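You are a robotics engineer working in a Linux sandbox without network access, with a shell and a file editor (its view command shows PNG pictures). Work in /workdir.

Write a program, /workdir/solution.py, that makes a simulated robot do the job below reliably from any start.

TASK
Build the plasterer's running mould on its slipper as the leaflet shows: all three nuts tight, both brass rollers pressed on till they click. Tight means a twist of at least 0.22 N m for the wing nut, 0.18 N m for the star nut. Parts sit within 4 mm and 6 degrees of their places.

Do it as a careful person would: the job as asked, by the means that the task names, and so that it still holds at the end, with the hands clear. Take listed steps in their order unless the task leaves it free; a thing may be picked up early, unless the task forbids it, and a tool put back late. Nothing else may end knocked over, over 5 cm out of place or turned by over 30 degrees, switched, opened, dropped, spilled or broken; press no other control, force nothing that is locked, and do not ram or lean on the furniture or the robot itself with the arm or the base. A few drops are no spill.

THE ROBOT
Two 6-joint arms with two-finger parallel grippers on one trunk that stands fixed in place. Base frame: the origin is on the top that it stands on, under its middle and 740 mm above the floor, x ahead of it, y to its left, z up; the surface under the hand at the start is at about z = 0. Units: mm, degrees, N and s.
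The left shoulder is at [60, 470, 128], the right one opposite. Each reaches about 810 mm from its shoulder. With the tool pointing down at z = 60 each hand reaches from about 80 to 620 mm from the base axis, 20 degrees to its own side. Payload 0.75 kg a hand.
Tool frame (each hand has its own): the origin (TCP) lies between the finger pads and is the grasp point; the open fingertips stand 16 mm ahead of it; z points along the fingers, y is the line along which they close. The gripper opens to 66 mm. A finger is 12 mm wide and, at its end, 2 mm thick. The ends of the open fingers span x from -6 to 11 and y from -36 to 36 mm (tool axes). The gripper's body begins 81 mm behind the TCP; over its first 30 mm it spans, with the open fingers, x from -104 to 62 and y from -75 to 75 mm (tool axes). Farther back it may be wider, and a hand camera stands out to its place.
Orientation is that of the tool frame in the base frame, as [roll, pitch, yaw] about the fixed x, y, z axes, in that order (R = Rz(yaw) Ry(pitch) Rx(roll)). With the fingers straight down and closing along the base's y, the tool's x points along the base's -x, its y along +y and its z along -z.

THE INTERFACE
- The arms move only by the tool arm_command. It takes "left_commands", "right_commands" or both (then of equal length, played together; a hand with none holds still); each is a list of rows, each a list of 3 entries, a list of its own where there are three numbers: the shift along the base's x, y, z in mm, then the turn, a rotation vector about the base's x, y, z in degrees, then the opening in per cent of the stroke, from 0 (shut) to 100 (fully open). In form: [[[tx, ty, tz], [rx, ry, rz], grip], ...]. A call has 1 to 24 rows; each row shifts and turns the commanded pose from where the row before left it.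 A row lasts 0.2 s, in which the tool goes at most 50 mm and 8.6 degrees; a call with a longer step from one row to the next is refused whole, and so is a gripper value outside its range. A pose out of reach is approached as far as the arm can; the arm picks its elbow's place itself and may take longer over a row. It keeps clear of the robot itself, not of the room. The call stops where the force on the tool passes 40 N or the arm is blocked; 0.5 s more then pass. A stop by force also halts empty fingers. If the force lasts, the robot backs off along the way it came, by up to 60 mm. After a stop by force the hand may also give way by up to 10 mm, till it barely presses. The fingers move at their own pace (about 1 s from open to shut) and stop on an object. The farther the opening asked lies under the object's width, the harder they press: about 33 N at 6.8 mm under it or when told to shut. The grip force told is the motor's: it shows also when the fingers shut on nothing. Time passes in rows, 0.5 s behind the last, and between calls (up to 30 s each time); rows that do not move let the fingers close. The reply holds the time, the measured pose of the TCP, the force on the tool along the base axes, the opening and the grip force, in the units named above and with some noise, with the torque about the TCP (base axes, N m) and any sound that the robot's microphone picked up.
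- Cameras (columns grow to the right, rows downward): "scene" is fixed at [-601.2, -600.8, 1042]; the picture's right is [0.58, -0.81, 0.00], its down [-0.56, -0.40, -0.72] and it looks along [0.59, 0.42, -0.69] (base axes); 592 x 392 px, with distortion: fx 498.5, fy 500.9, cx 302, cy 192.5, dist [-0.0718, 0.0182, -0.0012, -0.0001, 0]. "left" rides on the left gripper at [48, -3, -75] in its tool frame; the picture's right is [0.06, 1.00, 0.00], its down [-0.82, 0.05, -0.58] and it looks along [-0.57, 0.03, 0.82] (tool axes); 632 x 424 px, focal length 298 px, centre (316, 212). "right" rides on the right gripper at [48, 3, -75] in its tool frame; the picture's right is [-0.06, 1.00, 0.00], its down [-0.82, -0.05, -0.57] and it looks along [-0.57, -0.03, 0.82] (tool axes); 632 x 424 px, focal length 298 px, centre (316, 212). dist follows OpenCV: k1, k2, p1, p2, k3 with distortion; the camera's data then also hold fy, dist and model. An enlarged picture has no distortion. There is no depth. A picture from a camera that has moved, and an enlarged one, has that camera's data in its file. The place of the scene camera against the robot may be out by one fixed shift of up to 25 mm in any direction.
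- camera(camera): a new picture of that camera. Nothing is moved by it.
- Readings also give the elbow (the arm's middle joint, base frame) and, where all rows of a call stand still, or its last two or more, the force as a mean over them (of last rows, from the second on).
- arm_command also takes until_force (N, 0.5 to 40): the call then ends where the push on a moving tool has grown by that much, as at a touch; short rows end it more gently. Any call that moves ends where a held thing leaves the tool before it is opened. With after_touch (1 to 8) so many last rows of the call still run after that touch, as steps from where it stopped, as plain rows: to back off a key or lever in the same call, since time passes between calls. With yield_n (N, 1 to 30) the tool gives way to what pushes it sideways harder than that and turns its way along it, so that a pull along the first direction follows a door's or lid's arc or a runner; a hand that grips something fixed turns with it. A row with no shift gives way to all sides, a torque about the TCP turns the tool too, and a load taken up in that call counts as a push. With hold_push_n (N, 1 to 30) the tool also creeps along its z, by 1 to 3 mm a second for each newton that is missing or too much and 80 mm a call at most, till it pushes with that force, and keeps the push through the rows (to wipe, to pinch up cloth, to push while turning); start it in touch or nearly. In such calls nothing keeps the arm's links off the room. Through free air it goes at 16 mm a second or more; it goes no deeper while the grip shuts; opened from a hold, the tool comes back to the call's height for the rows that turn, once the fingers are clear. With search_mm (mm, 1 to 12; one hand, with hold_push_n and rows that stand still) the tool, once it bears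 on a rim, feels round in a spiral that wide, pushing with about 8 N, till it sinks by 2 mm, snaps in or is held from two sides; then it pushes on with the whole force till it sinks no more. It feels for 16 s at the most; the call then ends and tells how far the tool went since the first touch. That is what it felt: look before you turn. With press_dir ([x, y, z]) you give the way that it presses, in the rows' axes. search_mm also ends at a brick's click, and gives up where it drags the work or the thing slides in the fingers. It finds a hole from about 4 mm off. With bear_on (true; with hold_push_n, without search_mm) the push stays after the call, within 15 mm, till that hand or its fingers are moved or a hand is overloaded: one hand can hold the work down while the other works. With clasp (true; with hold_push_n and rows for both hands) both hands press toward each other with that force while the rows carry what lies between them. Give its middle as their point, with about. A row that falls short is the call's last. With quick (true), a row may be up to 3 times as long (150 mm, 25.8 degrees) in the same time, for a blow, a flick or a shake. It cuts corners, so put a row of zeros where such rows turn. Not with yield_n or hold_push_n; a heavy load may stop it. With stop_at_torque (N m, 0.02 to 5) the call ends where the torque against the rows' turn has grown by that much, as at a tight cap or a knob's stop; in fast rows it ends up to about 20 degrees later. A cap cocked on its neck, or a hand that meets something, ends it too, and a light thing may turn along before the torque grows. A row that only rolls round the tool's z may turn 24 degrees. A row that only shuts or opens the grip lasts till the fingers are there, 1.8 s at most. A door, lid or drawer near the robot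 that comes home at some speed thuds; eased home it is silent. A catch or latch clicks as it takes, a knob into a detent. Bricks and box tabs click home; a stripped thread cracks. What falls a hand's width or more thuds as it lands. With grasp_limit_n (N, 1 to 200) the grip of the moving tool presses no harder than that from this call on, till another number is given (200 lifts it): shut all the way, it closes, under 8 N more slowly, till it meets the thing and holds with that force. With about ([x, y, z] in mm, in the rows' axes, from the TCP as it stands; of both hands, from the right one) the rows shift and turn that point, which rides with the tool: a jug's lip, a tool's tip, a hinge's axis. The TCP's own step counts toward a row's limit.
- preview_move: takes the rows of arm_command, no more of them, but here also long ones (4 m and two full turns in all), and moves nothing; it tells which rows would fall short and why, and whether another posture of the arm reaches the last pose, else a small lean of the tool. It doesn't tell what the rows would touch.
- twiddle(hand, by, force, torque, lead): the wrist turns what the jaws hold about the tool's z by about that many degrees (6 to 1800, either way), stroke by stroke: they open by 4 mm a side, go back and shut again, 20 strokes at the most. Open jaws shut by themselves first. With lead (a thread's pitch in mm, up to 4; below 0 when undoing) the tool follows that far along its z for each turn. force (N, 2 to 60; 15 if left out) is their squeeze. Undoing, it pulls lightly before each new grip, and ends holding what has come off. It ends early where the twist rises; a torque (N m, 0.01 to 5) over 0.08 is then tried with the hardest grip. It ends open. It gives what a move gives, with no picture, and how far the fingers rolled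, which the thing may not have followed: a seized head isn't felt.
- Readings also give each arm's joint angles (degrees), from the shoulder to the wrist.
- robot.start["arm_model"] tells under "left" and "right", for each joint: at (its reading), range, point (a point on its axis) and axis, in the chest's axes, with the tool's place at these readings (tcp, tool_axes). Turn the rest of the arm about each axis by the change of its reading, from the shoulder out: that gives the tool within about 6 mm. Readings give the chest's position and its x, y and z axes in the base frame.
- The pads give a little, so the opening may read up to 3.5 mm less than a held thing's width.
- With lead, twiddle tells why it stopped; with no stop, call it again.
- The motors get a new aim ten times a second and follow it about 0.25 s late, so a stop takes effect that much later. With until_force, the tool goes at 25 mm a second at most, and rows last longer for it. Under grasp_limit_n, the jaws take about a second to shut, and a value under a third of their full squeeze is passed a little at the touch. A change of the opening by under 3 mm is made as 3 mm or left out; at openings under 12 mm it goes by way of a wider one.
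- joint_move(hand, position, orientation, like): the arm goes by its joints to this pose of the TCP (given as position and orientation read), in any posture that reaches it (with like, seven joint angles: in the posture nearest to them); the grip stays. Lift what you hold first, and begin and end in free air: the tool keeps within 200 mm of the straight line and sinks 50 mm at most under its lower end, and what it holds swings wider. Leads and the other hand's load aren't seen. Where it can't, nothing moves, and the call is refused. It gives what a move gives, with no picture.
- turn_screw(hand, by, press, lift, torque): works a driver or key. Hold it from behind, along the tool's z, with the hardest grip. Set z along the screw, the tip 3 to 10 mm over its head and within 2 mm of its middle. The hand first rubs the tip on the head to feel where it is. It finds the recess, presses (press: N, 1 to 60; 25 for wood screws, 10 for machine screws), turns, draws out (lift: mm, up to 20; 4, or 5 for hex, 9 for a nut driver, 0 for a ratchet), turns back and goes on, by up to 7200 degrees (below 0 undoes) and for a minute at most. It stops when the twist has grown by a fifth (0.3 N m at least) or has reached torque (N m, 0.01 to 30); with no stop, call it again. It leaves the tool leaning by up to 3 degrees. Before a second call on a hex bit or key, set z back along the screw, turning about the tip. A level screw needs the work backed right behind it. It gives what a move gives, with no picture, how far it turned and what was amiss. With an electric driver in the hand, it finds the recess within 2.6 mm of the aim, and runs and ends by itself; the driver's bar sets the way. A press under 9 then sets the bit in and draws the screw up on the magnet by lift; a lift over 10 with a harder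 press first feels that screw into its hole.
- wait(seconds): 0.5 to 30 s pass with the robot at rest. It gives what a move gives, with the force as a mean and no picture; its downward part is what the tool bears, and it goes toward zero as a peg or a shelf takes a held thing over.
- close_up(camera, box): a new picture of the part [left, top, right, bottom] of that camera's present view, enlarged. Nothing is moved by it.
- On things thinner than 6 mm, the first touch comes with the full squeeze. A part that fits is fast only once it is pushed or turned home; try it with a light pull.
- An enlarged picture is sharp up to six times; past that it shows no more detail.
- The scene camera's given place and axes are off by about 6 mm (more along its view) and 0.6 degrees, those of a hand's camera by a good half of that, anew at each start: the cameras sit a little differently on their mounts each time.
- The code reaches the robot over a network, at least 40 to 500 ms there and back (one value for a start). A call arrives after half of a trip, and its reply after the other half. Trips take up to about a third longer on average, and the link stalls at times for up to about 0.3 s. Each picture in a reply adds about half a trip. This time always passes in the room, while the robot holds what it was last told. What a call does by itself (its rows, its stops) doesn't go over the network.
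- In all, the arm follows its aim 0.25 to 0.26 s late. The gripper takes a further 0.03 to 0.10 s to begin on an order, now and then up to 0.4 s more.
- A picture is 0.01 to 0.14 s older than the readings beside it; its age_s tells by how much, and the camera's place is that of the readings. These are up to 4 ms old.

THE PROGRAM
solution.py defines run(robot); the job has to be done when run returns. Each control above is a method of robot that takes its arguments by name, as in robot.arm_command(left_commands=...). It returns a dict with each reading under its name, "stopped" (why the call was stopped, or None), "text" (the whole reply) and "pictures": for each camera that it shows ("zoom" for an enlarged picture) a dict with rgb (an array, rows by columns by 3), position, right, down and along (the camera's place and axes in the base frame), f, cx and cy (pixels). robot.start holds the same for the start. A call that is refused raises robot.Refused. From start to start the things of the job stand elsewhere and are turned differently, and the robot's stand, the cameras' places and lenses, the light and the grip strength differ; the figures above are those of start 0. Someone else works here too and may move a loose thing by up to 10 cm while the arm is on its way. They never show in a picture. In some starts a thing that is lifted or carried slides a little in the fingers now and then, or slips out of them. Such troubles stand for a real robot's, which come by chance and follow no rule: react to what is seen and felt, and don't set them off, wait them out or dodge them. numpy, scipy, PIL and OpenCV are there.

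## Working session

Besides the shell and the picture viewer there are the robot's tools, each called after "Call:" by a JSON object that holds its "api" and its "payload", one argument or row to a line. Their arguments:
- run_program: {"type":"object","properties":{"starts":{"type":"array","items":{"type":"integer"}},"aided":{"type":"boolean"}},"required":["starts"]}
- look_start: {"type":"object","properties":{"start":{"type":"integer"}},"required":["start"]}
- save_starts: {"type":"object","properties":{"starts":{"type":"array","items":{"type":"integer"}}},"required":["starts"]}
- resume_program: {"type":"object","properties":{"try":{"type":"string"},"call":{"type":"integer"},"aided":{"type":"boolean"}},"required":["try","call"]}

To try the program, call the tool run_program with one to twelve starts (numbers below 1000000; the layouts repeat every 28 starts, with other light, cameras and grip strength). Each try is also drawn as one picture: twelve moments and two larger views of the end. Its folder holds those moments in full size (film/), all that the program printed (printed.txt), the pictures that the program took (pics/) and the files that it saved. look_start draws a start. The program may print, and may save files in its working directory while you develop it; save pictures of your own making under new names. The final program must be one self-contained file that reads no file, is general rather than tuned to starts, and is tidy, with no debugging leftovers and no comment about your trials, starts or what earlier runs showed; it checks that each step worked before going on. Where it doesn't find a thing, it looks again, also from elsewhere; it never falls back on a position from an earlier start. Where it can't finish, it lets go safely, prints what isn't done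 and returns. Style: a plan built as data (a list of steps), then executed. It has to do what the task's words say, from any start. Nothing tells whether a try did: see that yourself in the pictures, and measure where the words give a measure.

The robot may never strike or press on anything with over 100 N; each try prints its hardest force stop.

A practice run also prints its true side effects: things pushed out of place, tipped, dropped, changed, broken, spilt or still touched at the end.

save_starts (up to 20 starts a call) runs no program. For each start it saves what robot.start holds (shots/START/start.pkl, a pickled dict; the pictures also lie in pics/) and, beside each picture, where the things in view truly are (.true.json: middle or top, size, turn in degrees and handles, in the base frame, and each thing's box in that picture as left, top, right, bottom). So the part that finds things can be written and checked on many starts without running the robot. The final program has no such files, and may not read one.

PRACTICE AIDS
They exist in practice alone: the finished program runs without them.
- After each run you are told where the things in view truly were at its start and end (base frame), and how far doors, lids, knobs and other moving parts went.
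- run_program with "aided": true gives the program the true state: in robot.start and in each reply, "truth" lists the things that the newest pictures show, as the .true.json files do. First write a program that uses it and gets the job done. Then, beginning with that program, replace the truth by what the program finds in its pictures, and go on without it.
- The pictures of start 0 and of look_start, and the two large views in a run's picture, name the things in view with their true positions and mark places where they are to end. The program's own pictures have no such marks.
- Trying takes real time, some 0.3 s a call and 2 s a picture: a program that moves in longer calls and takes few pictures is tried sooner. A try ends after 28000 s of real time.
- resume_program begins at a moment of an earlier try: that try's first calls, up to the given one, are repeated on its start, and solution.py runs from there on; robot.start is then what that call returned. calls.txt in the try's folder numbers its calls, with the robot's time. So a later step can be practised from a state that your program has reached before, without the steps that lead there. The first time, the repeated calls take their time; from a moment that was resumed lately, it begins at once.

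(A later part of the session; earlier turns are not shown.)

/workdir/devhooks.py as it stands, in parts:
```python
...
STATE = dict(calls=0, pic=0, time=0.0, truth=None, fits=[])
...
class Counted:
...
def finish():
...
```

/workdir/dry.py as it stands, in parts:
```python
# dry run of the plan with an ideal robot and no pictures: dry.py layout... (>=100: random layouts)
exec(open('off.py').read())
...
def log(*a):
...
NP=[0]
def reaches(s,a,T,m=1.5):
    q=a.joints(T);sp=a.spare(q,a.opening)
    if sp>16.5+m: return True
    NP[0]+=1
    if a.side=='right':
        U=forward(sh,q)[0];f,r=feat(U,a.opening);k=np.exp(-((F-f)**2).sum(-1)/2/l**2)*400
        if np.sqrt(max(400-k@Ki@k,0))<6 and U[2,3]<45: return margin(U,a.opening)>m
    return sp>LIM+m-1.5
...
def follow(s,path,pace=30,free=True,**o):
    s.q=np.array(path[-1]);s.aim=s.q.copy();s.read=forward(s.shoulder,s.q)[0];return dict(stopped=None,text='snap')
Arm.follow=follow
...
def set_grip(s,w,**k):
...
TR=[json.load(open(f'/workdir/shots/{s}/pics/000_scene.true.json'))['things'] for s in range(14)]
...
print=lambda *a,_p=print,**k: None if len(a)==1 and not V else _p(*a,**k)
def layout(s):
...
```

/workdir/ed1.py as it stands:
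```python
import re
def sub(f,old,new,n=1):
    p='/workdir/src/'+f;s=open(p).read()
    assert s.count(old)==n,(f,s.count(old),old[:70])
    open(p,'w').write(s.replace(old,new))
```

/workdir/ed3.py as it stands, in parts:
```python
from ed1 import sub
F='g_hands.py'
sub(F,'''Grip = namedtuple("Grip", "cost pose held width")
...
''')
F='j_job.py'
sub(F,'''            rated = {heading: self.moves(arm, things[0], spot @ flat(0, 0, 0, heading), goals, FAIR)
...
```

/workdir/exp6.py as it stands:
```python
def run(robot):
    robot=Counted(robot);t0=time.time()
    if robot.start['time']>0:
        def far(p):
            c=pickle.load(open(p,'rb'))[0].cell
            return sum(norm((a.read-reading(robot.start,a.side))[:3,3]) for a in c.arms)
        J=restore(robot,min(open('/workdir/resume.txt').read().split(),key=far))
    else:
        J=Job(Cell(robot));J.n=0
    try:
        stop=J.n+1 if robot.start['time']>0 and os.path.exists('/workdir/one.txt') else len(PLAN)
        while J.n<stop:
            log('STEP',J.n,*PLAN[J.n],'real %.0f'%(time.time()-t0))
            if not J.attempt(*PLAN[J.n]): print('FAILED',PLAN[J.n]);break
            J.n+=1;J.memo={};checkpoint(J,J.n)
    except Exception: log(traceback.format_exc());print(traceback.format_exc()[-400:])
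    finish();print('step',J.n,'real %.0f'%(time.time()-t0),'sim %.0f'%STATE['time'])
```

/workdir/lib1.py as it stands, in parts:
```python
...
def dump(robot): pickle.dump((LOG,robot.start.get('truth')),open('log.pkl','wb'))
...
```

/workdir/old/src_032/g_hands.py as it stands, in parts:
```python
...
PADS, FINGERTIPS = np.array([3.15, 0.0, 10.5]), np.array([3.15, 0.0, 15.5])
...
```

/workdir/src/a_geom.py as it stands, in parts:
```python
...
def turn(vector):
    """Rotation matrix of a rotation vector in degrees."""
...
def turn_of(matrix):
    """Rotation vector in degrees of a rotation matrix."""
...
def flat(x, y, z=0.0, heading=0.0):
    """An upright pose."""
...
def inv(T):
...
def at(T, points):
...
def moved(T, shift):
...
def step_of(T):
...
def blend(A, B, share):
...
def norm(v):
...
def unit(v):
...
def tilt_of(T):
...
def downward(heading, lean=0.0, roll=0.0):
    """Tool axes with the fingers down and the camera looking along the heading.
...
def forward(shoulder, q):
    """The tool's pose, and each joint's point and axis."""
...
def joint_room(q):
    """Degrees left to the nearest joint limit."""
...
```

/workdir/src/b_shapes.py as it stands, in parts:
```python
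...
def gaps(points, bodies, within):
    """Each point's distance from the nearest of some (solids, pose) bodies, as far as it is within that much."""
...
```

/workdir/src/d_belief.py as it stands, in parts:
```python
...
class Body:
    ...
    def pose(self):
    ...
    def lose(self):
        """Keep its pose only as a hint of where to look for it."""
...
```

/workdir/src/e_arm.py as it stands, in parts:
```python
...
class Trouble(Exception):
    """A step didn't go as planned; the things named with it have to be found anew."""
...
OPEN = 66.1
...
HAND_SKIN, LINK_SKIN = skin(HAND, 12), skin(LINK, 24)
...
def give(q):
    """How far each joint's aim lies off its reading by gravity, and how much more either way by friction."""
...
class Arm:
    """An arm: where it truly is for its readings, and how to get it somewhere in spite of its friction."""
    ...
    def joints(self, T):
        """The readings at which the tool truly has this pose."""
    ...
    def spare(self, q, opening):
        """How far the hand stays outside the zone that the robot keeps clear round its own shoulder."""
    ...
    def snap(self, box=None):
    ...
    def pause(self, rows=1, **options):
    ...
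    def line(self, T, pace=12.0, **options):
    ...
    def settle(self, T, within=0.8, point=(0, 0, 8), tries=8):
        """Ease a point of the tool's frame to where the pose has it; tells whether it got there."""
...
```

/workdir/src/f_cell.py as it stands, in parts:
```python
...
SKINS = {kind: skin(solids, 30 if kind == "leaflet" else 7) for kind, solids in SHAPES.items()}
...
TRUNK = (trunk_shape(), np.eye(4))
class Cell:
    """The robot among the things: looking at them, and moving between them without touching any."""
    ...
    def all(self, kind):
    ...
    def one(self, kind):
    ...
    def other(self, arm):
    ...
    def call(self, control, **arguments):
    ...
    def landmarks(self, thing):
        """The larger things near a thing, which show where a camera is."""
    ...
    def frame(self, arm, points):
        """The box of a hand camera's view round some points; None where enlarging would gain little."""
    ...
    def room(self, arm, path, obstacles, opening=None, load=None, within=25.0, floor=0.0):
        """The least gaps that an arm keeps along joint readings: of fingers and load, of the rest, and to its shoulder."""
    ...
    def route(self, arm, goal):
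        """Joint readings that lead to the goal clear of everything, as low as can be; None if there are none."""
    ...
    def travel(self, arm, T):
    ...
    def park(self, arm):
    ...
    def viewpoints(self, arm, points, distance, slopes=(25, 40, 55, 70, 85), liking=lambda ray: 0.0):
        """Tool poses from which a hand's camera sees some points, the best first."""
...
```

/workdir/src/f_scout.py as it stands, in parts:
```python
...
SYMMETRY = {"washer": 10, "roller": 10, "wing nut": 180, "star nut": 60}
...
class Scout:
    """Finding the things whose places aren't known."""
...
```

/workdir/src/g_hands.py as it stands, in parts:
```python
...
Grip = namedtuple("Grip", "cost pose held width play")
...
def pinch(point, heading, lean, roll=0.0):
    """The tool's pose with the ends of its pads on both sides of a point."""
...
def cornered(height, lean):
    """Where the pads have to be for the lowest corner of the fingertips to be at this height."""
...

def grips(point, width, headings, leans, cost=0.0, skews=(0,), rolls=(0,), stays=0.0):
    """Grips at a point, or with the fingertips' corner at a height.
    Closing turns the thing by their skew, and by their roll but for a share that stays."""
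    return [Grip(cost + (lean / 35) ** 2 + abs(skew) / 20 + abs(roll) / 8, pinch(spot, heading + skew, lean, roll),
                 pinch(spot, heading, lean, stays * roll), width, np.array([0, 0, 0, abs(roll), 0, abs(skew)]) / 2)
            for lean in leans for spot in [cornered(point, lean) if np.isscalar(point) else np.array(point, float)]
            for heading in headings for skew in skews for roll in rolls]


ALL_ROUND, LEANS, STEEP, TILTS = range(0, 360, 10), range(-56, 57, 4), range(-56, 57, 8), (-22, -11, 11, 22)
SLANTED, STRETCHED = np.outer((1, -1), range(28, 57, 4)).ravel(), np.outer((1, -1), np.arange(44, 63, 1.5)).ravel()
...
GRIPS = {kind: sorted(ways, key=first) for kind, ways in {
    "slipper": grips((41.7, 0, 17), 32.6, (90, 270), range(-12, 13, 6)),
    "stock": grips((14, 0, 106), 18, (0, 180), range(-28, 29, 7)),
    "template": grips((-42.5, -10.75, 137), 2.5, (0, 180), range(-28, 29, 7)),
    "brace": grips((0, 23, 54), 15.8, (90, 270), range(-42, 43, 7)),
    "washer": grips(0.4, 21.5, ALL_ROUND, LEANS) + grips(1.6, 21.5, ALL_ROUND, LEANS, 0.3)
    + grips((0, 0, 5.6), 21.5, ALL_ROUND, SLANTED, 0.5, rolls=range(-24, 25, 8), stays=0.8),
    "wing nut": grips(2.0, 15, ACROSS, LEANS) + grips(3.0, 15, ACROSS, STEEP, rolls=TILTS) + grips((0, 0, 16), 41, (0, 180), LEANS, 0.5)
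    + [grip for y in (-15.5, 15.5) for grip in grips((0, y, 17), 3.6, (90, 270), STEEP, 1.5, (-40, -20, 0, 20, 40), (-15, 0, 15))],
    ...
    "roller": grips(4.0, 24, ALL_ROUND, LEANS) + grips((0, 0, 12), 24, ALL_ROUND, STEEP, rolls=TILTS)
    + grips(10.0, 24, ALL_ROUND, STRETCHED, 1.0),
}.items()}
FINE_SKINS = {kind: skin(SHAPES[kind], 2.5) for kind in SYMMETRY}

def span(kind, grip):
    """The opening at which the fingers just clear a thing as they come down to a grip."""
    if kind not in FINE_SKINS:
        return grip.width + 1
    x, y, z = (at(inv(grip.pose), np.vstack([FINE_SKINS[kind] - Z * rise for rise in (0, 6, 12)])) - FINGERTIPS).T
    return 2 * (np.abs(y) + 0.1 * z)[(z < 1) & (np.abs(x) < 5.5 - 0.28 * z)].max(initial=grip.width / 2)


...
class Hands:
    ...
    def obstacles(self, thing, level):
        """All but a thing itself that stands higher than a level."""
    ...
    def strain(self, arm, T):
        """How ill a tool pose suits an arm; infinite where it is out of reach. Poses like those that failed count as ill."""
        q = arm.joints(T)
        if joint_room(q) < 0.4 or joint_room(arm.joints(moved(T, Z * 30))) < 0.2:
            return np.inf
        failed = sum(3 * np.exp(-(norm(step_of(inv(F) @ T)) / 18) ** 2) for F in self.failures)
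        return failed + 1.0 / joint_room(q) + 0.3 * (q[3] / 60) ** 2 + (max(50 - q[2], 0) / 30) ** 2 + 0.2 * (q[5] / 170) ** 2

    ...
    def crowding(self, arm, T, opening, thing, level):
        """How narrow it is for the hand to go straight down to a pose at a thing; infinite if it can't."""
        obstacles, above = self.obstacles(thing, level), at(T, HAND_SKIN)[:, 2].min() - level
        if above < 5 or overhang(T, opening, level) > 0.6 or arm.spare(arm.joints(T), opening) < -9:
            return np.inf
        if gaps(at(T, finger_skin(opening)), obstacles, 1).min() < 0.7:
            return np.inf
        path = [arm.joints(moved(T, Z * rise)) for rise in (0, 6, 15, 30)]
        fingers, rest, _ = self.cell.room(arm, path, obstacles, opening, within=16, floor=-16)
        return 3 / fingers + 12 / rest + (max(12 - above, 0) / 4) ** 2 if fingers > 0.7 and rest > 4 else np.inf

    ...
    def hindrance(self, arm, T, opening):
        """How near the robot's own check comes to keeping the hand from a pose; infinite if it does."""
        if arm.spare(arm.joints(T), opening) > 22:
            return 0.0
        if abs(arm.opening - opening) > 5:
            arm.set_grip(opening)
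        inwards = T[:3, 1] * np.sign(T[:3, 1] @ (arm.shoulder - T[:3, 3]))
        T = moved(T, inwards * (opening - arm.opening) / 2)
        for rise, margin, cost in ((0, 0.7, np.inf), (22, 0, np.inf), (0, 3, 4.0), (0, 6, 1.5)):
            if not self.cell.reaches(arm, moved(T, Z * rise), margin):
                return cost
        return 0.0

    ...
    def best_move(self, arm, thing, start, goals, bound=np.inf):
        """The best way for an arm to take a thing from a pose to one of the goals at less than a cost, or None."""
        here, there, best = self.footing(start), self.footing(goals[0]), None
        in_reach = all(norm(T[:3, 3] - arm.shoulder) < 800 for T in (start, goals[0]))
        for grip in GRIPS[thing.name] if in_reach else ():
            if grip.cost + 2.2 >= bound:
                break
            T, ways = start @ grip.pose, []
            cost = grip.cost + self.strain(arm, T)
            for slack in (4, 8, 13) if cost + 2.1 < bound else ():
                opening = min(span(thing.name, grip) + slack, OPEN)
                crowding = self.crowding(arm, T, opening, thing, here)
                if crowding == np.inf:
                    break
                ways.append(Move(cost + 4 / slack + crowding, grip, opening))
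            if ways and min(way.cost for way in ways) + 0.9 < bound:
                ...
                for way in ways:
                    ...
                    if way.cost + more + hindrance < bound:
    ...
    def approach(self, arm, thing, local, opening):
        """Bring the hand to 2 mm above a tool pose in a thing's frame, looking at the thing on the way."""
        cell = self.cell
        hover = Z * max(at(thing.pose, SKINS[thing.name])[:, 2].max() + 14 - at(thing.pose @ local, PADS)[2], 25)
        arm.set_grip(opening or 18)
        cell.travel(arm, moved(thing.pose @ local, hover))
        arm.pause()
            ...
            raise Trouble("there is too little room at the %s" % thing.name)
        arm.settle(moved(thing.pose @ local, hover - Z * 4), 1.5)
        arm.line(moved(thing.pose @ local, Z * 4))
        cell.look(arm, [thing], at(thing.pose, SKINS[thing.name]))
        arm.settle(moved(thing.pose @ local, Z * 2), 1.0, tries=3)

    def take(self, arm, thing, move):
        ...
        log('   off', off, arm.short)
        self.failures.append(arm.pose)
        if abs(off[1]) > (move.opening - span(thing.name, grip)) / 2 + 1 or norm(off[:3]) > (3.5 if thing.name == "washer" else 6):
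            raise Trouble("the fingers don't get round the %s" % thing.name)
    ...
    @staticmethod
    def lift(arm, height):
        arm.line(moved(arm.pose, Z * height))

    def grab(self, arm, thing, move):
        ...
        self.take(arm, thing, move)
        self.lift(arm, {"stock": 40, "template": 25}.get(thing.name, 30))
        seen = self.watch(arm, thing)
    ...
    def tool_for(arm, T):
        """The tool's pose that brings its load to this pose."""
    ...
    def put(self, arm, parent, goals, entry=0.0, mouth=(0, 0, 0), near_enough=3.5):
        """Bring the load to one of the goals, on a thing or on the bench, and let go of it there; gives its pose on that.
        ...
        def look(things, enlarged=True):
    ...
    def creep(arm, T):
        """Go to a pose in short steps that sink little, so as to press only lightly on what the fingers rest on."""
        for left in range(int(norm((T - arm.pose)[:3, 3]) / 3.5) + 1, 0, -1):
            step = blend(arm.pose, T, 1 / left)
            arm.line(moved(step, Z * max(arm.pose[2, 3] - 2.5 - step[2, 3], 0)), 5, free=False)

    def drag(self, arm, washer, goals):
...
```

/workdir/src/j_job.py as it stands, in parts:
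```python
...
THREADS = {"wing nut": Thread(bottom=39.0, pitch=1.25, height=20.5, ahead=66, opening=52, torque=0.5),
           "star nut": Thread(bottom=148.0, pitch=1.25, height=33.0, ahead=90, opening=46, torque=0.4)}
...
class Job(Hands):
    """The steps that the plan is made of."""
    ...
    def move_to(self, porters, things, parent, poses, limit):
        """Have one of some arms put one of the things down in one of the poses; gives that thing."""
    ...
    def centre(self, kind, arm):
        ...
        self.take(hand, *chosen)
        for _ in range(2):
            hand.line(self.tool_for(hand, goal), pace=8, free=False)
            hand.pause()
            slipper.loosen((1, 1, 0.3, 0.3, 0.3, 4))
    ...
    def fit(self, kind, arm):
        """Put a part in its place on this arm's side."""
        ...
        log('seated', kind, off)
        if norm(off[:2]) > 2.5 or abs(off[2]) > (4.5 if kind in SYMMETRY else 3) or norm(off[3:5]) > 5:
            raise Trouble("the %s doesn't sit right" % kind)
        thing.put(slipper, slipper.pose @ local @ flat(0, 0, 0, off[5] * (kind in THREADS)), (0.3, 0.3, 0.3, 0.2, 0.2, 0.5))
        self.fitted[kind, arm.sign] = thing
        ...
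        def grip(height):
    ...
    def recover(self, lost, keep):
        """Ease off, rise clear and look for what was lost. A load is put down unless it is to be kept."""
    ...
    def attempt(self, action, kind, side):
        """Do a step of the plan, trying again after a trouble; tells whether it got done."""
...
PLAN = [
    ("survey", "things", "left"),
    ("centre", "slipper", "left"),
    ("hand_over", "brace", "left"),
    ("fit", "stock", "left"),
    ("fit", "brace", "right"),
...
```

```bash
cd /workdir && cat > ed4.py <<'E'
from ed1 import sub
f='g_hands.py'
sub(f,'''def grips(point, width, headings, leans, cost=0.0, skews=(0,), rolls=(0,), stays=0.0):
    """Grips at a point, or with the fingertips' corner at a height.
    Closing turns the thing by their skew, and by their roll but for a share that stays."""
    return [Grip(cost + (lean / 35) ** 2 + abs(skew) / 20 + abs(roll) / 8, pinch(spot, heading + skew, lean, roll),
                 pinch(spot, heading, lean, stays * roll), width, np.array([0, 0, 0, abs(roll), 0, abs(skew)]) / 2)
            for lean in leans for spot in [cornered(point, lean) if np.isscalar(point) else np.array(point, float)]
            for heading in headings for skew in skews for roll in rolls]
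''','''def grips(point, width, headings, leans, cost=0.0, skews=(0,), rolls=(0,), stays=0.0, shy=0.0):
    """Grips at a point, or with the fingertips' corner at a height; the pads stay shy of it by so much.
    Closing turns the thing by their skew, and by their roll but for a share that stays."""
    def spot(heading, lean):
        back = turn(Z * heading) @ X * np.sign(lean) * shy
        return back + (cornered(point, lean) if np.isscalar(point) else point)

    return [Grip(cost + (lean / 35) ** 2 + abs(skew) / 20 + abs(roll) / 8, pinch(spot(heading, lean), heading + skew, lean, roll),
                 pinch(spot(heading, lean), heading, lean, stays * roll), width, np.array([0, 0, 0, abs(roll), 0, abs(skew)]) / 2)
            for lean in leans for heading in headings for skew in skews for roll in rolls]
''')
sub(f,'''def span(kind, grip):
    """The opening at which the fingers just clear a thing as they come down to a grip."""
    if kind not in FINE_SKINS:
        return grip.width + 1
    x, y, z = (at(inv(grip.pose), np.vstack([FINE_SKINS[kind] - Z * rise for rise in (0, 6, 12)])) - FINGERTIPS).T
    return 2 * (np.abs(y) + 0.1 * z)[(z < 1) & (np.abs(x) < 5.5 - 0.28 * z)].max(initial=grip.width / 2)
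''','''def way_up(arm, T):
    """The shift for each mm of height by which a hand comes to a pose and leaves it: near its own shoulder, along its axis."""
    return Z if arm.spare(arm.joints(T), OPEN) > 25 else T[:3, 2] / T[2, 2]


def span(arm, kind, start, grip):
    """The opening at which the fingers just clear a thing in a pose as they come down to a grip."""
    if kind not in FINE_SKINS:
        return grip.width + 1
    T = start @ grip.pose
    points = at(start, FINE_SKINS[kind]) - np.multiply.outer((0, 6, 12), way_up(arm, T))[:, None]
    x, y, z = (at(inv(T), np.vstack(points)) - FINGERTIPS).T
    return 2 * (np.abs(y) + 0.1 * z)[(z < 1) & (np.abs(x) < 5.5 - 0.28 * z)].max(initial=grip.width / 2)
''')
sub(f,'joint_room(arm.joints(moved(T, Z * 30))) < 0.2','joint_room(arm.joints(moved(T, way_up(arm, T) * 30))) < 0.2')
sub(f,'''"""How narrow it is for the hand to go straight down to a pose at a thing; infinite if it can't."""''','''"""How narrow it is for the hand to come down to a pose at a thing; infinite if it can't."""''')
sub(f,'''        path = [arm.joints(moved(T, Z * rise)) for rise in (0, 6, 15, 30)]''','''        path = [arm.joints(moved(T, shift)) for shift in np.outer((0, 6, 15, 30), way_up(arm, T))]''')
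sub(f,'''        if arm.spare(arm.joints(T), opening) > 22:
            return 0.0
''','''        if arm.spare(arm.joints(T), opening) > 25:
            return 0.0
''')
sub(f,'''        for rise, margin, cost in ((0, 0.7, np.inf), (22, 0, np.inf), (0, 3, 4.0), (0, 6, 1.5)):
            if not self.cell.reaches(arm, moved(T, Z * rise), margin):''','''        for rise, margin, cost in ((0, 1, np.inf), (22, 3, np.inf), (0, 3, 6.0), (0, 5.5, 2.5), (0, 8, 0.8)):
            if not self.cell.reaches(arm, moved(T, way_up(arm, T) * rise), margin):''')
sub(f,'opening = min(span(thing.name, grip) + slack, OPEN)','opening = min(span(arm, thing.name, start, grip) + slack, OPEN)')
sub(f,'''        cell = self.cell
        hover = Z * max(at(thing.pose, SKINS[thing.name])[:, 2].max() + 14 - at(thing.pose @ local, PADS)[2], 25)
        arm.set_grip(opening or 18)
        cell.travel(arm, moved(thing.pose @ local, hover))''','''        cell, way = self.cell, way_up(arm, thing.pose @ local)
        hover = max(at(thing.pose, SKINS[thing.name])[:, 2].max() + 14 - at(thing.pose @ local, PADS)[2], 25)
        arm.set_grip(opening or 18)
        cell.travel(arm, moved(thing.pose @ local, way * hover))''')
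sub(f,'''        arm.settle(moved(thing.pose @ local, hover - Z * 4), 1.5)
        arm.line(moved(thing.pose @ local, Z * 4))
        cell.look(arm, [thing], at(thing.pose, SKINS[thing.name]))
        arm.settle(moved(thing.pose @ local, Z * 2), 1.0, tries=3)
''','''        arm.settle(moved(thing.pose @ local, way * (hover - 4)), 1.5)
        arm.line(moved(thing.pose @ local, way * 4))
        cell.look(arm, [thing], at(thing.pose, SKINS[thing.name]))
        arm.settle(moved(thing.pose @ local, way * 2), 1.0, tries=3)
''')
sub(f,'''        self.failures.append(arm.pose)
        if abs(off[1]) > (move.opening - span(thing.name, grip)) / 2 + 1''','''        self.failures.append(thing.pose @ grip.pose)
        if abs(off[1]) > (move.opening - span(arm, thing.name, thing.pose, grip)) / 2 + 1''')
sub(f,'''    def lift(arm, height):
        arm.line(moved(arm.pose, Z * height))
''','''    def lift(arm, height, plumb=8.0):
        """Rise by a height, the first of it straight up."""
        start, way = arm.pose, way_up(arm, arm.pose)
        if way is not Z:
            arm.line(moved(start, Z * plumb))
        arm.line(moved(start, Z * plumb + way * (height - plumb)))
''')
sub(f,'''self.lift(arm, {"stock": 40, "template": 25}.get(thing.name, 30))''','''self.lift(arm, *{"stock": (40, 25), "template": (25, 20)}.get(thing.name, [30]))''')
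sub(f,'''        for left in range(int(norm((T - arm.pose)[:3, 3]) / 3.5) + 1, 0, -1):
            step = blend(arm.pose, T, 1 / left)
            arm.line(moved(step, Z * max(arm.pose[2, 3] - 2.5 - step[2, 3], 0)), 5, free=False)
''','''        sink = 2.5
        for left in range(int(norm((T - arm.pose)[:3, 3]) / 3.5) + 1, 0, -1):
            step = blend(arm.pose, T, 1 / left)
            reply = arm.line(moved(step, Z * max(arm.pose[2, 3] - sink - step[2, 3], 0)), 5, free=False)
            sink = np.interp(reply[arm.side + "_force"][2], (4, 12), (2.5, -1))
''')
sub(f,'''    + grips(10.0, 24, ALL_ROUND, STRETCHED, 1.0),''','''    + grips(10.0, 24, ALL_ROUND, STRETCHED, 1.0) + grips(12.0, 23, ALL_ROUND, STRETCHED, 8.0, shy=9),''')
f='j_job.py'
sub(f,'norm(off[:2]) > 2.5 or','norm(off[:2]) > 3.2 or')
sub(f,'''        thing.put(slipper, slipper.pose @ local @ flat(0, 0, 0, off[5] * (kind in THREADS)), (0.3, 0.3, 0.3, 0.2, 0.2, 0.5))''','''        play = flat(*off[:2] * (kind == "washer"), 0, off[5] * (kind in THREADS))
        thing.put(slipper, slipper.pose @ local @ play, (0.3, 0.3, 0.3, 0.2, 0.2, 0.5))''')
sub(f,'''        for _ in range(2):
            hand.line(self.tool_for(hand, goal), pace=8, free=False)
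''','''        for lead in (0, 0.7):
            short = (goal - slipper.pose)[:3, 3].clip(-12, 12) * (1, 1, 0)
            hand.line(self.tool_for(hand, moved(goal, lead * short)), pace=8, free=False)
''')
E
python3 ed4.py && cat t38.py && grep -n "def cornered" -A3 src/g_hands.py && python3 - <<'E'
exec(open('/workdir/off.py').read())
for l in (50,-50):
    g=grips(12.0,23,[0],[l],shy=9)[0];print(l,at(g.pose,PADS),g.pose[:3,2])
E
```

```text
src=open('dry.py').read();exec(src[:src.rindex("if __name__")].replace("print=lambda","_pp=lambda"))
P=[(t['centre'][0],t['centre'][1],'R' if 'roller' in t['name'] else 'S') for T in TR for t in T if 'roller' in t['name'] or 'star' in t['name']]
print(sorted([(round(x),round(y),k) for x,y,k in P]))
c=layout(1);J=Job(c);arm=c.left
for t in c.things:
    if t.name in ('roller','star nut','brace'): t.placed=False
c.one('slipper').put(None,flat(200,-3),np.zeros(6));c.one('stock').placed=False;c.one('template').placed=False
kind=sys.argv[1];w=c.one(kind);poses=[flat(290,230,0,a) for a in ALL_ROUND]
xs=range(-80,41,10);print('    ',*['%3d'%x for x in xs])
for y in range(400,59,-20):
    row=[]
    for x in xs:
        w.put(None,flat(x,y),np.zeros(6));J.memo={k:v for k,v in J.memo.items() if len(k)>2}
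        if gaps(at(w.pose,SKINS[kind]),[TRUNK],5).min()<1: row.append('  #');continue
        m=J.best_move(arm,w,w.pose,poses);row.append('%3d'%m.cost if m else '  .')
    print('%4d'%y,*row,flush=True)
22:def cornered(height, lean):
23-    """Where the pads have to be for the lowest corner of the fingertips to be at this height."""
24-    return Z * (height + 5 * np.sqrt(2) * np.cos(np.radians(abs(lean) - 45)))
25-
50 [ 9.    0.   19.04] [-0.77  0.   -0.64]
-50 [-9.    0.   19.04] [ 0.77  0.   -0.64]
```

```bash
cd /workdir && cat > drops.py <<'E'
# dev: let go of a load part of the way through its next carrying move
DROP = dict(on=False, rng=np.random.default_rng(int(time.time() * 1000) % 100000))
_send = Arm.send
def send(self, rows, **o):
    if DROP['on'] and self.load is not None and len(rows) >= 9 and DROP.get('travel'):
        DROP['on'] = False
        rows = rows[:int(DROP['rng'].uniform(.35, .9) * min(len(rows), 24)) + 2]
        a, b = float(np.clip(100 * self.grip / OPEN, 0, 100)), float(min(100, 100 * (self.opening + 10) / OPEN))
        self.cell.call('arm_command', **{self.side + '_commands': [[[float(v) for v in s], [float(v) for v in r], a if k < len(rows) - 3 else b] for k, (s, r) in enumerate(rows)]})
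        for arm in [self]: arm.aim, arm.doubt = arm.q + give(arm.q)[0], np.full(6, 0.5)
        self.grip = self.opening + 10
        thing, self.load = self.load, None
        log('DROPPED', thing.name, step_of(thing.pose))
        raise Trouble("the %s slipped out of the fingers" % thing.name, thing)
    return _send(self, rows, **o)
Arm.send = send
_travel = Cell.travel
def travel(self, arm, T):
    DROP['travel'] = True
    try: _travel(self, arm, T)
    finally: DROP['travel'] = False
Cell.travel = travel
E
cat > exp8.py <<'E'
def truth_of(kind):
    return [t for t in STATE['truth'] or [] if kind in t['name']]
def record(J,arm,thing,tag):
    c=J.cell;spot=thing.pose[:3,3]*(1,1,0)+Z*15;thing.lose();out=[]
    arm.set_grip(OPEN);c.park(c.other(arm))
    prev=None
    for k in range(2):
        for T in c.viewpoints(arm,spot+np.array([[0,0,0],[30,0,0],[0,30,0],[-30,0,0],[0,-30,0]]),270,slopes=(55,70,85),liking=lambda ray:0 if prev is None else -2*ray@prev)[:4]:
            if c.route(arm,arm.joints(T)) is not None and c.reaches(arm,T): break
        else: continue
        c.travel(arm,T);arm.pause(2);prev=unit((spot-arm.camera.pose[:3,3])*(1,1,0))
        for zoom in (0,1):
            near=sorted(truth_of(thing.name),key=lambda t:norm(np.array(t['centre'])-spot))
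            if zoom and near: spot=np.array(near[0]['centre'],float)
            if zoom and thing.name not in SYMMETRY: continue
            pic=arm.snap(c.frame(arm,spot+np.vstack([np.eye(3),-np.eye(3)])*(70,70,20)) if zoom else None)
            for t in c.landmarks(thing): c.fit(pic,arm,t)
            r=c.robot;c.robot=None;J.memo={}
            pickle.dump(dict(J=J,side=arm.side,raw=STATE['raw'],truth=STATE['truth'],kind=thing.name,k=c.things.index(thing),zoom=zoom),open('drop_%04d.pkl'%STATE['calls'],'wb'));c.robot=r
    log('LANDED',thing.name,[(t['centre'],t['yaw'],t['tilt']) for t in near[:1]])
def drop(J,kind,side):
    arm=getattr(J.cell,side);J.memo={};DROP['on']=True
    if not [t for t in J.cell.all(kind) if t.known and t not in J.fitted.values()]: return
    try: J.fit(kind,arm);log('no drop',kind)
    except Trouble as t:
        log('TROUBLE',t)
        if 'slipped' in str(t):
            th=t.lost[0];a=min(J.cell.arms,key=lambda a:norm((a.pose-th.pose)[:3,3]));a.line(moved(a.pose,Z*40));record(J,a,th,kind)
        else:
            try: J.recover([],lambda h:False)
            except Trouble: pass
    DROP['on']=False
def pinch_test(J):
    c=J.cell;arm=c.left
    th=max(c.all('roller'),key=lambda t:t.pose[0,3]);J.move_to([arm],[th],None,[flat(270,330,0,a) for a in ALL_ROUND],np.inf)
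    keep=GRIPS['roller']
    for shy in (9,11,13):
        GRIPS['roller']=grips(12.0,23,ALL_ROUND,(-58,58),0,shy=shy);J.memo={}
        try: log('SHY',shy,J.move_to([arm],[th],None,[flat(270+(shy-11)*10,300,0,a) for a in ALL_ROUND],np.inf) is not None)
        except Trouble as t: log('SHY',shy,t);J.recover(t.lost,lambda h:False)
    GRIPS['roller']=keep
def j1_probe(J):
    c=J.cell;A=c.left;c.travel(A,pose((190,150,330),downward(-70)))
    for q in ([0,-20,100,0,90,0],[0,20,90,0,60,0],[0,-60,130,0,40,0],[0,45,40,0,60,0],[0,30,90,-40,70,90],[0,-40,90,0,110,0]):
        res=[]
        for j1 in (-75.5,-77.5,-82,-90):
            q=np.array(q,float);q[0]=j1;P=[forward(A.shoulder,a)[0] for a in np.linspace(A.aim,q,7)]
            t=c.robot.preview_move(left_commands=[[[float(v) for v in B[:3,3]-U[:3,3]],[float(v) for v in turn_of(B[:3,:3]@U[:3,:3].T)],100.] for U,B in zip(P,P[1:])])['text'];res.append('6' not in t.split('(')[0])
        log('J1',q,res,t[:300])
def run(robot):
    robot=Counted(robot);t0=time.time();J=Job(Cell(robot));J.scout.find=lambda *a,_f=J.scout.find,**k:None
    del J.scout.find
    try:
        J.attempt(*PLAN[0]);J.attempt(*PLAN[1])
        peg=any(t.pose[2,3]>17 and tilt_of(t.pose)<5 and t.pose[1,3]<-300 for t in J.cell.all('washer'))
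        Scout.find=lambda *a,**k:None
        if peg:
            for step in PLAN[2:8]: log('STEP',*step,J.attempt(*step))
            todo=[('wing nut','right'),('wing nut','left'),('template','left'),('star nut','left'),('roller','left'),('roller','right')]
        else:
            if np.mean(robot.start['pictures']['left']['rgb'])%2<1: pinch_test(J)
            else: j1_probe(J)
            todo=[('stock','left'),('brace','right'),('brace','left'),('washer','right'),('wing nut','right'),('wing nut','left'),('template','left'),('star nut','left'),('roller','left'),('roller','right')]
        for kind,side in todo:
            try: drop(J,kind,side)
            except (Trouble,robot.Refused) as t: log('skip',t)
    except Exception: log(traceback.format_exc());print(traceback.format_exc()[-400:])
    finish();print('real %.0f'%(time.time()-t0),'sim %.0f'%STATE['time'])
E
sed -i 's/def reaches(s,a,T,m=1.5):/def reaches(s,a,T,m=1.5):/' dry.py; (python3 dry.py 12 0 > d1.txt 2>&1 &  python3 dry.py 6 3 > d2.txt 2>&1; wait); cat d1.txt d2.txt | cut -c1-700
```

```text
12 94s np 227 [r brac>198,68,22 2.9] stoc 2.5 brac 2.5 brac 2.6 wash 3.6 [r wash>250,-7,146 8.2] wash 2.8 wing 2.9 w192 [r wing>250,-7,146 3.7] wing 2.6 w192 temp 3.0 star 4.1 w336 roll 2.9 press 1.3 [l roll>250,-7,146 4.2] roll 2.6 press 1.3
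0 121s np 413 [r brac>198,71,22 3.1] stoc 2.5 brac 2.5 brac 2.6 wash 5.1 [r wash>250,-4,146 8.4] wash 2.8 wing 3.1 w192 [r wing>250,-4,146 3.2] wing 2.6 w192 temp 3.0 star 6.2 w336 roll 3.0 press 1.3 [l roll>250,-4,146 4.0] roll 2.6 press 1.3
6 325s np 357 nt:leaflet [l brac>198,71,22 5.1] stoc 2.5 brac 2.5 brac 2.6 wash 3.7 [r wash>250,-4,146 9.7] wash 2.8 wing 2.9 w192 [r wing>250,-4,146 3.1] wing 2.6 w192 temp 3.0 !!the left hand can't get at the star nut !!the left hand can't get at the star nut !!the left hand can't get at the star nut !!the left hand can't get at the star nut !!the left hand can't get at the star nut !!the left hand can't get at the star nut !!the left hand can't get at the star nut !!the left hand can't get at the star nut FAILED ('fit', 'star nut', 'left')
3 59s np 98 [r brac>198,72,22 2.9] stoc 2.5 brac 2.5 brac 2.6 wash 3.7 [DRAG 29,-340>29,-316>34,-307 12 4.2] Traceback (most recent call last):
  File "/workdir/dry.py", line 86, in <module>
    if not J.attempt(*step): OUT.append('FAILED %s'%(step,));break
           ~~~~~~~~~^^^^^^^
  File "<string>", line 2160, in attempt
  File "<string>", line 2028, in fit
  File "<string>", line 1948, in within_reach
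  File "<string>", line 1931, in open_up
  File "<string>", line 1838, in drag
  File "<string>", line 1803, in creep
KeyError: 'right_force'
```

```bash
cd /workdir && sed -i "s/return dict(stopped=None,text='snap')/return {'stopped':None,'text':'snap',s.side+'_force':[0,0,0]}/" dry.py && cat > t43.py <<'E'
src=open('dry.py').read();exec(src[:src.rindex("if __name__")].replace("print=lambda","_pp=lambda"))
print(sorted((round(np.hypot(t['centre'][0]-60,abs(t['centre'][1])-470)),t['name'][:5],*map(int,t['centre'][:2])) for T in TR for t in T if 'roller' in t['name'] or 'star' in t['name'] or 'wing' in t['name'])[:16])
c=layout(6);J=Job(c);arm=c.left;w=c.one('star nut');print(step_of(w.pose));out=[]
for g in GRIPS['star nut']:
    T=w.pose@g.pose
    if J.strain(arm,T)<np.inf:
        op=span(arm,'star nut',w.pose,g)+4
        cr=J.crowding(arm,T,op,w,0.)
        h,p,r=Rotation.from_matrix(g.pose[:3,:3]@turn(Y*180)).as_euler('ZYX',degrees=True)
        out.append((round(arm.spare(arm.joints(T),op),1),round(arm.spare(arm.joints(moved(T,way_up(arm,T)*22)),op),1),round(cr,1),round(g.cost,1),round(op),round(h),round(p),round(-r),arm.joints(T).round()))
for o in sorted([o for o in out if o[2]<np.inf],key=lambda o:-o[0])[:10]: print(*o)
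print()
for o in sorted(out,key=lambda o:-o[0])[:5]: print(*o)
E
python3 t43.py
```

```text
[(124, 'wing ', 66, -346), (125, 'star ', 68, 345), (130, 'wing ', 65, -340), (130, 'wing ', 72, -341), (132, 'star ', 167, 393), (133, 'wing ', 61, -337), (133, 'wing ', 77, -338), (136, 'wing ', 62, -334), (138, 'wing ', 76, -333), (139, 'wing ', 64, -331), (140, 'wing ', 65, -330), (141, 'wing ', 67, -329), (144, 'wing ', 83, -328), (145, 'wing ', 58, -325), (145, 'wing ', 75, -326), (146, 'star ', 31, 327)]
[ 68. 345.   0.   0.   0. -18.]

11.0 17.9 inf 2.6 38 -70 16 11 [-75. -15. 151.  -8.  63.  17.]
10.6 25.6 inf 4.6 38 -80 32 22 [-74.   2. 141.  -8.  75.  23.]
10.5 25.6 inf 4.6 38 100 -32 -22 [ -73.    1.  142.   -8.   75. -157.]
10.3 20.9 inf 4.2 38 100 -24 -22 [ -70.   -5.  145.  -10.   71. -151.]
10.3 20.9 inf 4.2 38 -80 24 22 [-71.  -4. 145. -10.  70.  28.]
```

```bash
cd /workdir && cat >> t43.py <<'E'
print('---')
rows=[]
for g in GRIPS['star nut']:
    T=w.pose@g.pose;q=arm.joints(T)
    if joint_room(q)<.4: continue
    op=span(arm,'star nut',w.pose,g)+4;sp=arm.spare(q,op)
    if sp<5: continue
    obs=J.obstacles(w,0.);h,p,r=Rotation.from_matrix(g.pose[:3,:3]@turn(Y*180)).as_euler('ZYX',degrees=True)
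    res=[c.room(arm,[arm.joints(moved(T,s)) for s in np.outer((0,6,15,30),way)],obs,op,within=16,floor=-16)[:2].round(1) for way in (Z,T[:3,2]/T[2,2])]
    who=[(t.name,round(gaps(at(T,HAND_SKIN),[t.shape],30).min())) for t in c.things if t.known and gaps(at(T,HAND_SKIN),[t.shape],30).min()<20]+[('trunk',round(gaps(at(T,HAND_SKIN),[TRUNK],30).min()))]
    rows.append((round(sp,1),round(op),round(h),round(p),round(-r),q.round(),*res,who))
for r in sorted(rows,key=lambda r:-r[0])[:25]: print(*r)
E
python3 t43.py | sed -n '/---/,$p'; grep -n "^6 " p*.txt o*.txt 2>/dev/null | cut -c1-400 | tail -3
```

```text
---
11.0 38 -70 16 11 [-75. -15. 151.  -8.  63.  17.] [ 1.8 -1. ] [-1.2 -1.1] [('template', -1), ('hanger', 6), ('trunk', 30)]
10.6 38 -80 32 22 [-74.   2. 141.  -8.  75.  23.] [-0.5 -4.9] [ 0.3 -5.4] [('stock', 12), ('template', -1), ('hanger', -5), ('trunk', 30)]
10.5 38 100 -32 -22 [ -73.    1.  142.   -8.   75. -157.] [ 0.4 -6.5] [-0.8 -7. ] [('stock', 17), ('template', -1), ('hanger', -6), ('trunk', 30)]
10.3 38 100 -24 -22 [ -70.   -5.  145.  -10.   71. -151.] [-1.2 -5.1] [-1. -9.] [('template', -1), ('hanger', -5), ('trunk', 28)]
10.3 38 -80 24 22 [-71.  -4. 145. -10.  70.  28.] [-0.4 -6.1] [-0.6 -8.7] [('template', -1), ('hanger', -6), ('trunk', 30)]
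10.0 38 110 -16 -11 [ -74.  -17.  151.   -8.   64. -163.] [ 0.5 -1. ] [-0.6 -1.1] [('template', -1), ('hanger', 6), ('trunk', 7)]
9.8 37 -70 16 22 [-64. -11. 150. -15.  66.  30.] [-0.4 -8.8] [-0.9 -8.9] [('stock', 13), ('template', 0), ('hanger', -9), ('trunk', 30)]
9.7 39 -80 16 22 [-68. -10. 148. -12.  67.  34.] [-0.5 -6.3] [-1.1 -7.5] [('template', -1), ('hanger', -6), ('trunk', 30)]
9.7 38 -80 40 22 [-75.   8. 137.  -7.  79.  19.] [ 0.2 -1.2] [ 0.8 -1.2] [('stock', 5), ('template', -1), ('hanger', 0), ('trunk', 30)]
9.6 38 100 -40 -22 [ -75.    7.  138.   -7.   80. -161.] [-0.5 -2.4] [ 2.  -2.4] [('stock', 5), ('template', -1), ('hanger', -2), ('trunk', 30)]
9.5 37 110 -16 -22 [ -63.  -12.  151.  -15.   66. -149.] [ 3.  -7.3] [-0.1 -8.8] [('template', -1), ('hanger', -7), ('trunk', 9)]
8.5 37 110 -24 -22 [ -66.   -6.  147.  -13.   70. -155.] [ 0.9 -7.3] [-0.7 -7.6] [('template', -1), ('hanger', -7), ('trunk', 22)]
8.5 37 -70 24 22 [-66.  -5. 146. -13.  70.  25.] [ 0.3 -8.3] [-0.3 -8.9] [('template', -1), ('hanger', -8), ('trunk', 30)]
8.4 39 100 -16 -22 [ -67.  -11.  149.  -12.   67. -145.] [ 0.6 -5. ] [-1.1 -8.6] [('template', -1), ('hanger', -5), ('trunk', 13)]
7.7 37 -60 16 11 [-71. -16. 151. -10.  62.  11.] [ 3.1 -1.2] [-0.4 -5.3] [('template', -1), ('hanger', -1), ('trunk', 29)]
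7.3 37 110 -32 -22 [ -68.   -0.  143.  -11.   74. -160.] [ 0.8 -7.3] [-1.  -8.9] [('template', -1), ('hanger', -7), ('trunk', 30)]
7.3 37 -70 32 22 [-68.   1. 142. -11.  74.  20.] [ 0.2 -7.4] [-1.2 -7.9] [('template', -1), ('hanger', -7), ('trunk', 30)]
6.9 39 90 -24 -22 [ -75.   -4.  144.   -7.   72. -148.] [-1.2 -2.9] [-0.8 -3.1] [('template', -1), ('hanger', -3), ('trunk', 30)]
6.9 39 -90 24 22 [-76.  -3. 144.  -7.  71.  32.] [-0.1 -1.1] [-0.8 -1.1] [('template', -1), ('hanger', 0), ('trunk', 30)]
6.8 37 -60 24 11 [-72.  -9. 147.  -9.  67.   9.] [-0.4 -1.2] [-0.8 -4.4] [('stock', 14), ('template', -1), ('hanger', -1), ('trunk', 30)]
6.5 39 -80 8 22 [-64. -15. 152. -15.  63.  42.] [ 0.9 -6.4] [-0.9 -8.3] [('template', 0), ('hanger', -6), ('trunk', 26)]
6.4 38 110 -40 -22 [ -70.    6.  139.  -10.   79. -164.] [ 0.3 -7.5] [-0.9 -8.7] [('stock', 5), ('template', -1), ('hanger', -8), ('trunk', 30)]
6.4 38 -70 40 22 [-70.   7. 139. -10.  78.  16.] [ 0.  -7.2] [-0.1 -8.5] [('stock', -1), ('template', -1), ('socket', 18), ('hanger', -7), ('trunk', 30)]
6.2 39 -90 16 22 [-72.  -9. 147. -10.  67.  38.] [-1.  -5.3] [-0.9 -5.9] [('template', -1), ('hanger', -5), ('trunk', 30)]
6.1 37 -60 32 11 [-73.  -2. 143.  -9.  72.   7.] [-0.5 -1.7] [-1.  -5.2] [('template', -1), ('hanger', -2), ('trunk', 30)]
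```

```bash
cd /workdir && sed -i "s/^c=layout(6);J=Job(c);/c=layout(6);c.one('template').placed=False;c.one('stock').placed=False;J=Job(c);/; s/if sp<5: continue/if sp<2: continue/; s/for r in sorted(rows,key=lambda r:-r\[0\])\[:25\]/for r in sorted([r for r in rows if max(r[6][1],r[7][1])>0],key=lambda r:-r[0])[:25]/" t43.py && python3 t43.py; ls runs/035_start90/ck*
```

```text
[(124, 'wing ', 66, -346), (125, 'star ', 68, 345), (130, 'wing ', 65, -340), (130, 'wing ', 72, -341), (132, 'star ', 167, 393), (133, 'wing ', 61, -337), (133, 'wing ', 77, -338), (136, 'wing ', 62, -334), (138, 'wing ', 76, -333), (139, 'wing ', 64, -331), (140, 'wing ', 65, -330), (141, 'wing ', 67, -329), (144, 'wing ', 83, -328), (145, 'wing ', 58, -325), (145, 'wing ', 75, -326), (146, 'star ', 31, 327)]
[ 68. 345.   0.   0.   0. -18.]
3.8 11.7 2.0 2.4 39 -80 8 11 [-75. -21. 154.  -8.  59.  27.]
-1.5 7.5 1.1 3.8 39 -110 8 22 [-75. -12. 148.  -8.  66.  56.]
-2.9 5.8 2.2 0.3 38 -30 20 0 [-72. -15. 151.  -9.  63. -19.]
-4.0 9.0 1.1 4.2 38 180 -24 22 [-76.  -4. 144.  -7.  72. 131.]
-4.0 9.0 1.4 4.2 38 0 24 -22 [-75.  -3. 144.  -7.  71. -48.]
-4.2 7.7 2.3 4.2 37 -170 -24 22 [-71.  -5. 145. -10.  71. 128.]
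-4.6 4.2 2.4 2.6 39 -40 16 11 [-64. -19. 154. -15.  61.   1.]
-4.6 7.0 1.8 3.8 39 70 -8 -22 [ -74.  -12.  149.   -7.   66. -123.]
-4.8 3.4 1.3 0.2 38 -30 16 0 [-74. -19. 153.  -8.  61. -21.]
-4.8 3.4 1.3 1.2 38 -30 16 0 [-74. -19. 153.  -8.  61. -21.]

11.0 17.9 inf 2.6 38 -70 16 11 [-75. -15. 151.  -8.  63.  17.]
10.6 25.6 inf 4.6 38 -80 32 22 [-74.   2. 141.  -8.  75.  23.]
10.5 25.6 inf 4.6 38 100 -32 -22 [ -73.    1.  142.   -8.   75. -157.]
10.3 20.9 inf 4.2 38 100 -24 -22 [ -70.   -5.  145.  -10.   71. -151.]
10.3 20.9 inf 4.2 38 -80 24 22 [-71.  -4. 145. -10.  70.  28.]
---
11.0 38 -70 16 11 [-75. -15. 151.  -8.  63.  17.] [15.   6.2] [15.   1.9] [('hanger', 6), ('trunk', 30)]
10.0 38 110 -16 -11 [ -74.  -17.  151.   -8.   64. -163.] [14.9  6.1] [14.9  1.8] [('hanger', 6), ('trunk', 7)]
9.7 38 -80 40 22 [-75.   8. 137.  -7.  79.  19.] [12.3  0.4] [12.3  0.3] [('hanger', 0), ('trunk', 30)]
6.9 39 -90 24 22 [-76.  -3. 144.  -7.  71.  32.] [14.4  0.4] [14.4  0.3] [('hanger', 0), ('trunk', 30)]
4.6 37 -50 52 0 [-76.  14. 134.  -6.  84.  -4.] [10.7  1.5] [10.7  0.9] [('socket', 1), ('hanger', 6), ('trunk', 30)]
4.6 37 -50 50 0 [-76.  12. 135.  -6.  83.  -4.] [12.1  4.7] [12.1  3.8] [('socket', 5), ('hanger', 6), ('trunk', 30)]
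4.6 37 -50 52 0 [-76.  13. 134.  -6.  84.  -4.] [12.   3.8] [12.   3.4] [('socket', 4), ('hanger', 6), ('trunk', 30)]
4.6 37 -50 53 0 [-76.  14. 134.  -6.  85.  -4.] [12.   1.8] [12.   0.9] [('socket', 2), ('hanger', 6), ('trunk', 30)]
4.6 37 -50 55 0 [-76.  15. 133.  -6.  86.  -4.] [12.   1.4] [12.  -1.4] [('socket', 1), ('hanger', 6), ('trunk', 30)]
4.0 38 -50 16 11 [-68. -18. 153. -12.  62.   6.] [10.4  2.2] [10.4 -3.7] [('hanger', 2), ('trunk', 24)]
3.8 39 -80 8 11 [-75. -21. 154.  -8.  59.  27.] [11.6  9.5] [11.6  6.8] [('hanger', 9), ('trunk', 20)]
runs/035_start90/ck_0029.pkl
runs/035_start90/ck_0050.pkl
runs/035_start90/ck_0079.pkl
runs/035_start90/ck_0108.pkl
runs/035_start90/ck_0143.pkl
runs/035_start90/ck_0174.pkl
runs/035_start90/ck_0367.pkl
runs/035_start90/ck_1275.pkl
runs/035_start90/ck_1307.pkl
runs/035_start90/ck_1441.pkl
runs/035_start90/ck_1498.pkl
runs/035_start90/ck_1652.pkl
```

```bash
cd /workdir && python3 - <<'E'
exec(open('off.py').read())
import glob
for f in sorted(glob.glob('runs/035_start90/ov/*left.jpg'))[:12]: print(f)
E
ls shots/6/pics; python3 mont.py m.png 2 1 shots/6/pics/000_left.png shots/6/pics/000_scene.png $(ls runs/035_start90/ov/*left.jpg | sed -n '2,3p')
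```

```text
runs/035_start90/ov/0000_left.jpg
runs/035_start90/ov/0022_left.jpg
runs/035_start90/ov/0023_left.jpg
runs/035_start90/ov/0026_left.jpg
runs/035_start90/ov/0029_left.jpg
runs/035_start90/ov/0033_left.jpg
runs/035_start90/ov/0036_left.jpg
runs/035_start90/ov/0043_left.jpg
runs/035_start90/ov/0046_left.jpg
runs/035_start90/ov/0050_left.jpg
runs/035_start90/ov/0084_left.jpg
runs/035_start90/ov/0087_left.jpg
000_left.json
000_left.png
000_left.true.json
000_right.json
000_right.png
000_right.true.json
000_scene.json
000_scene.png
000_scene.true.json
```

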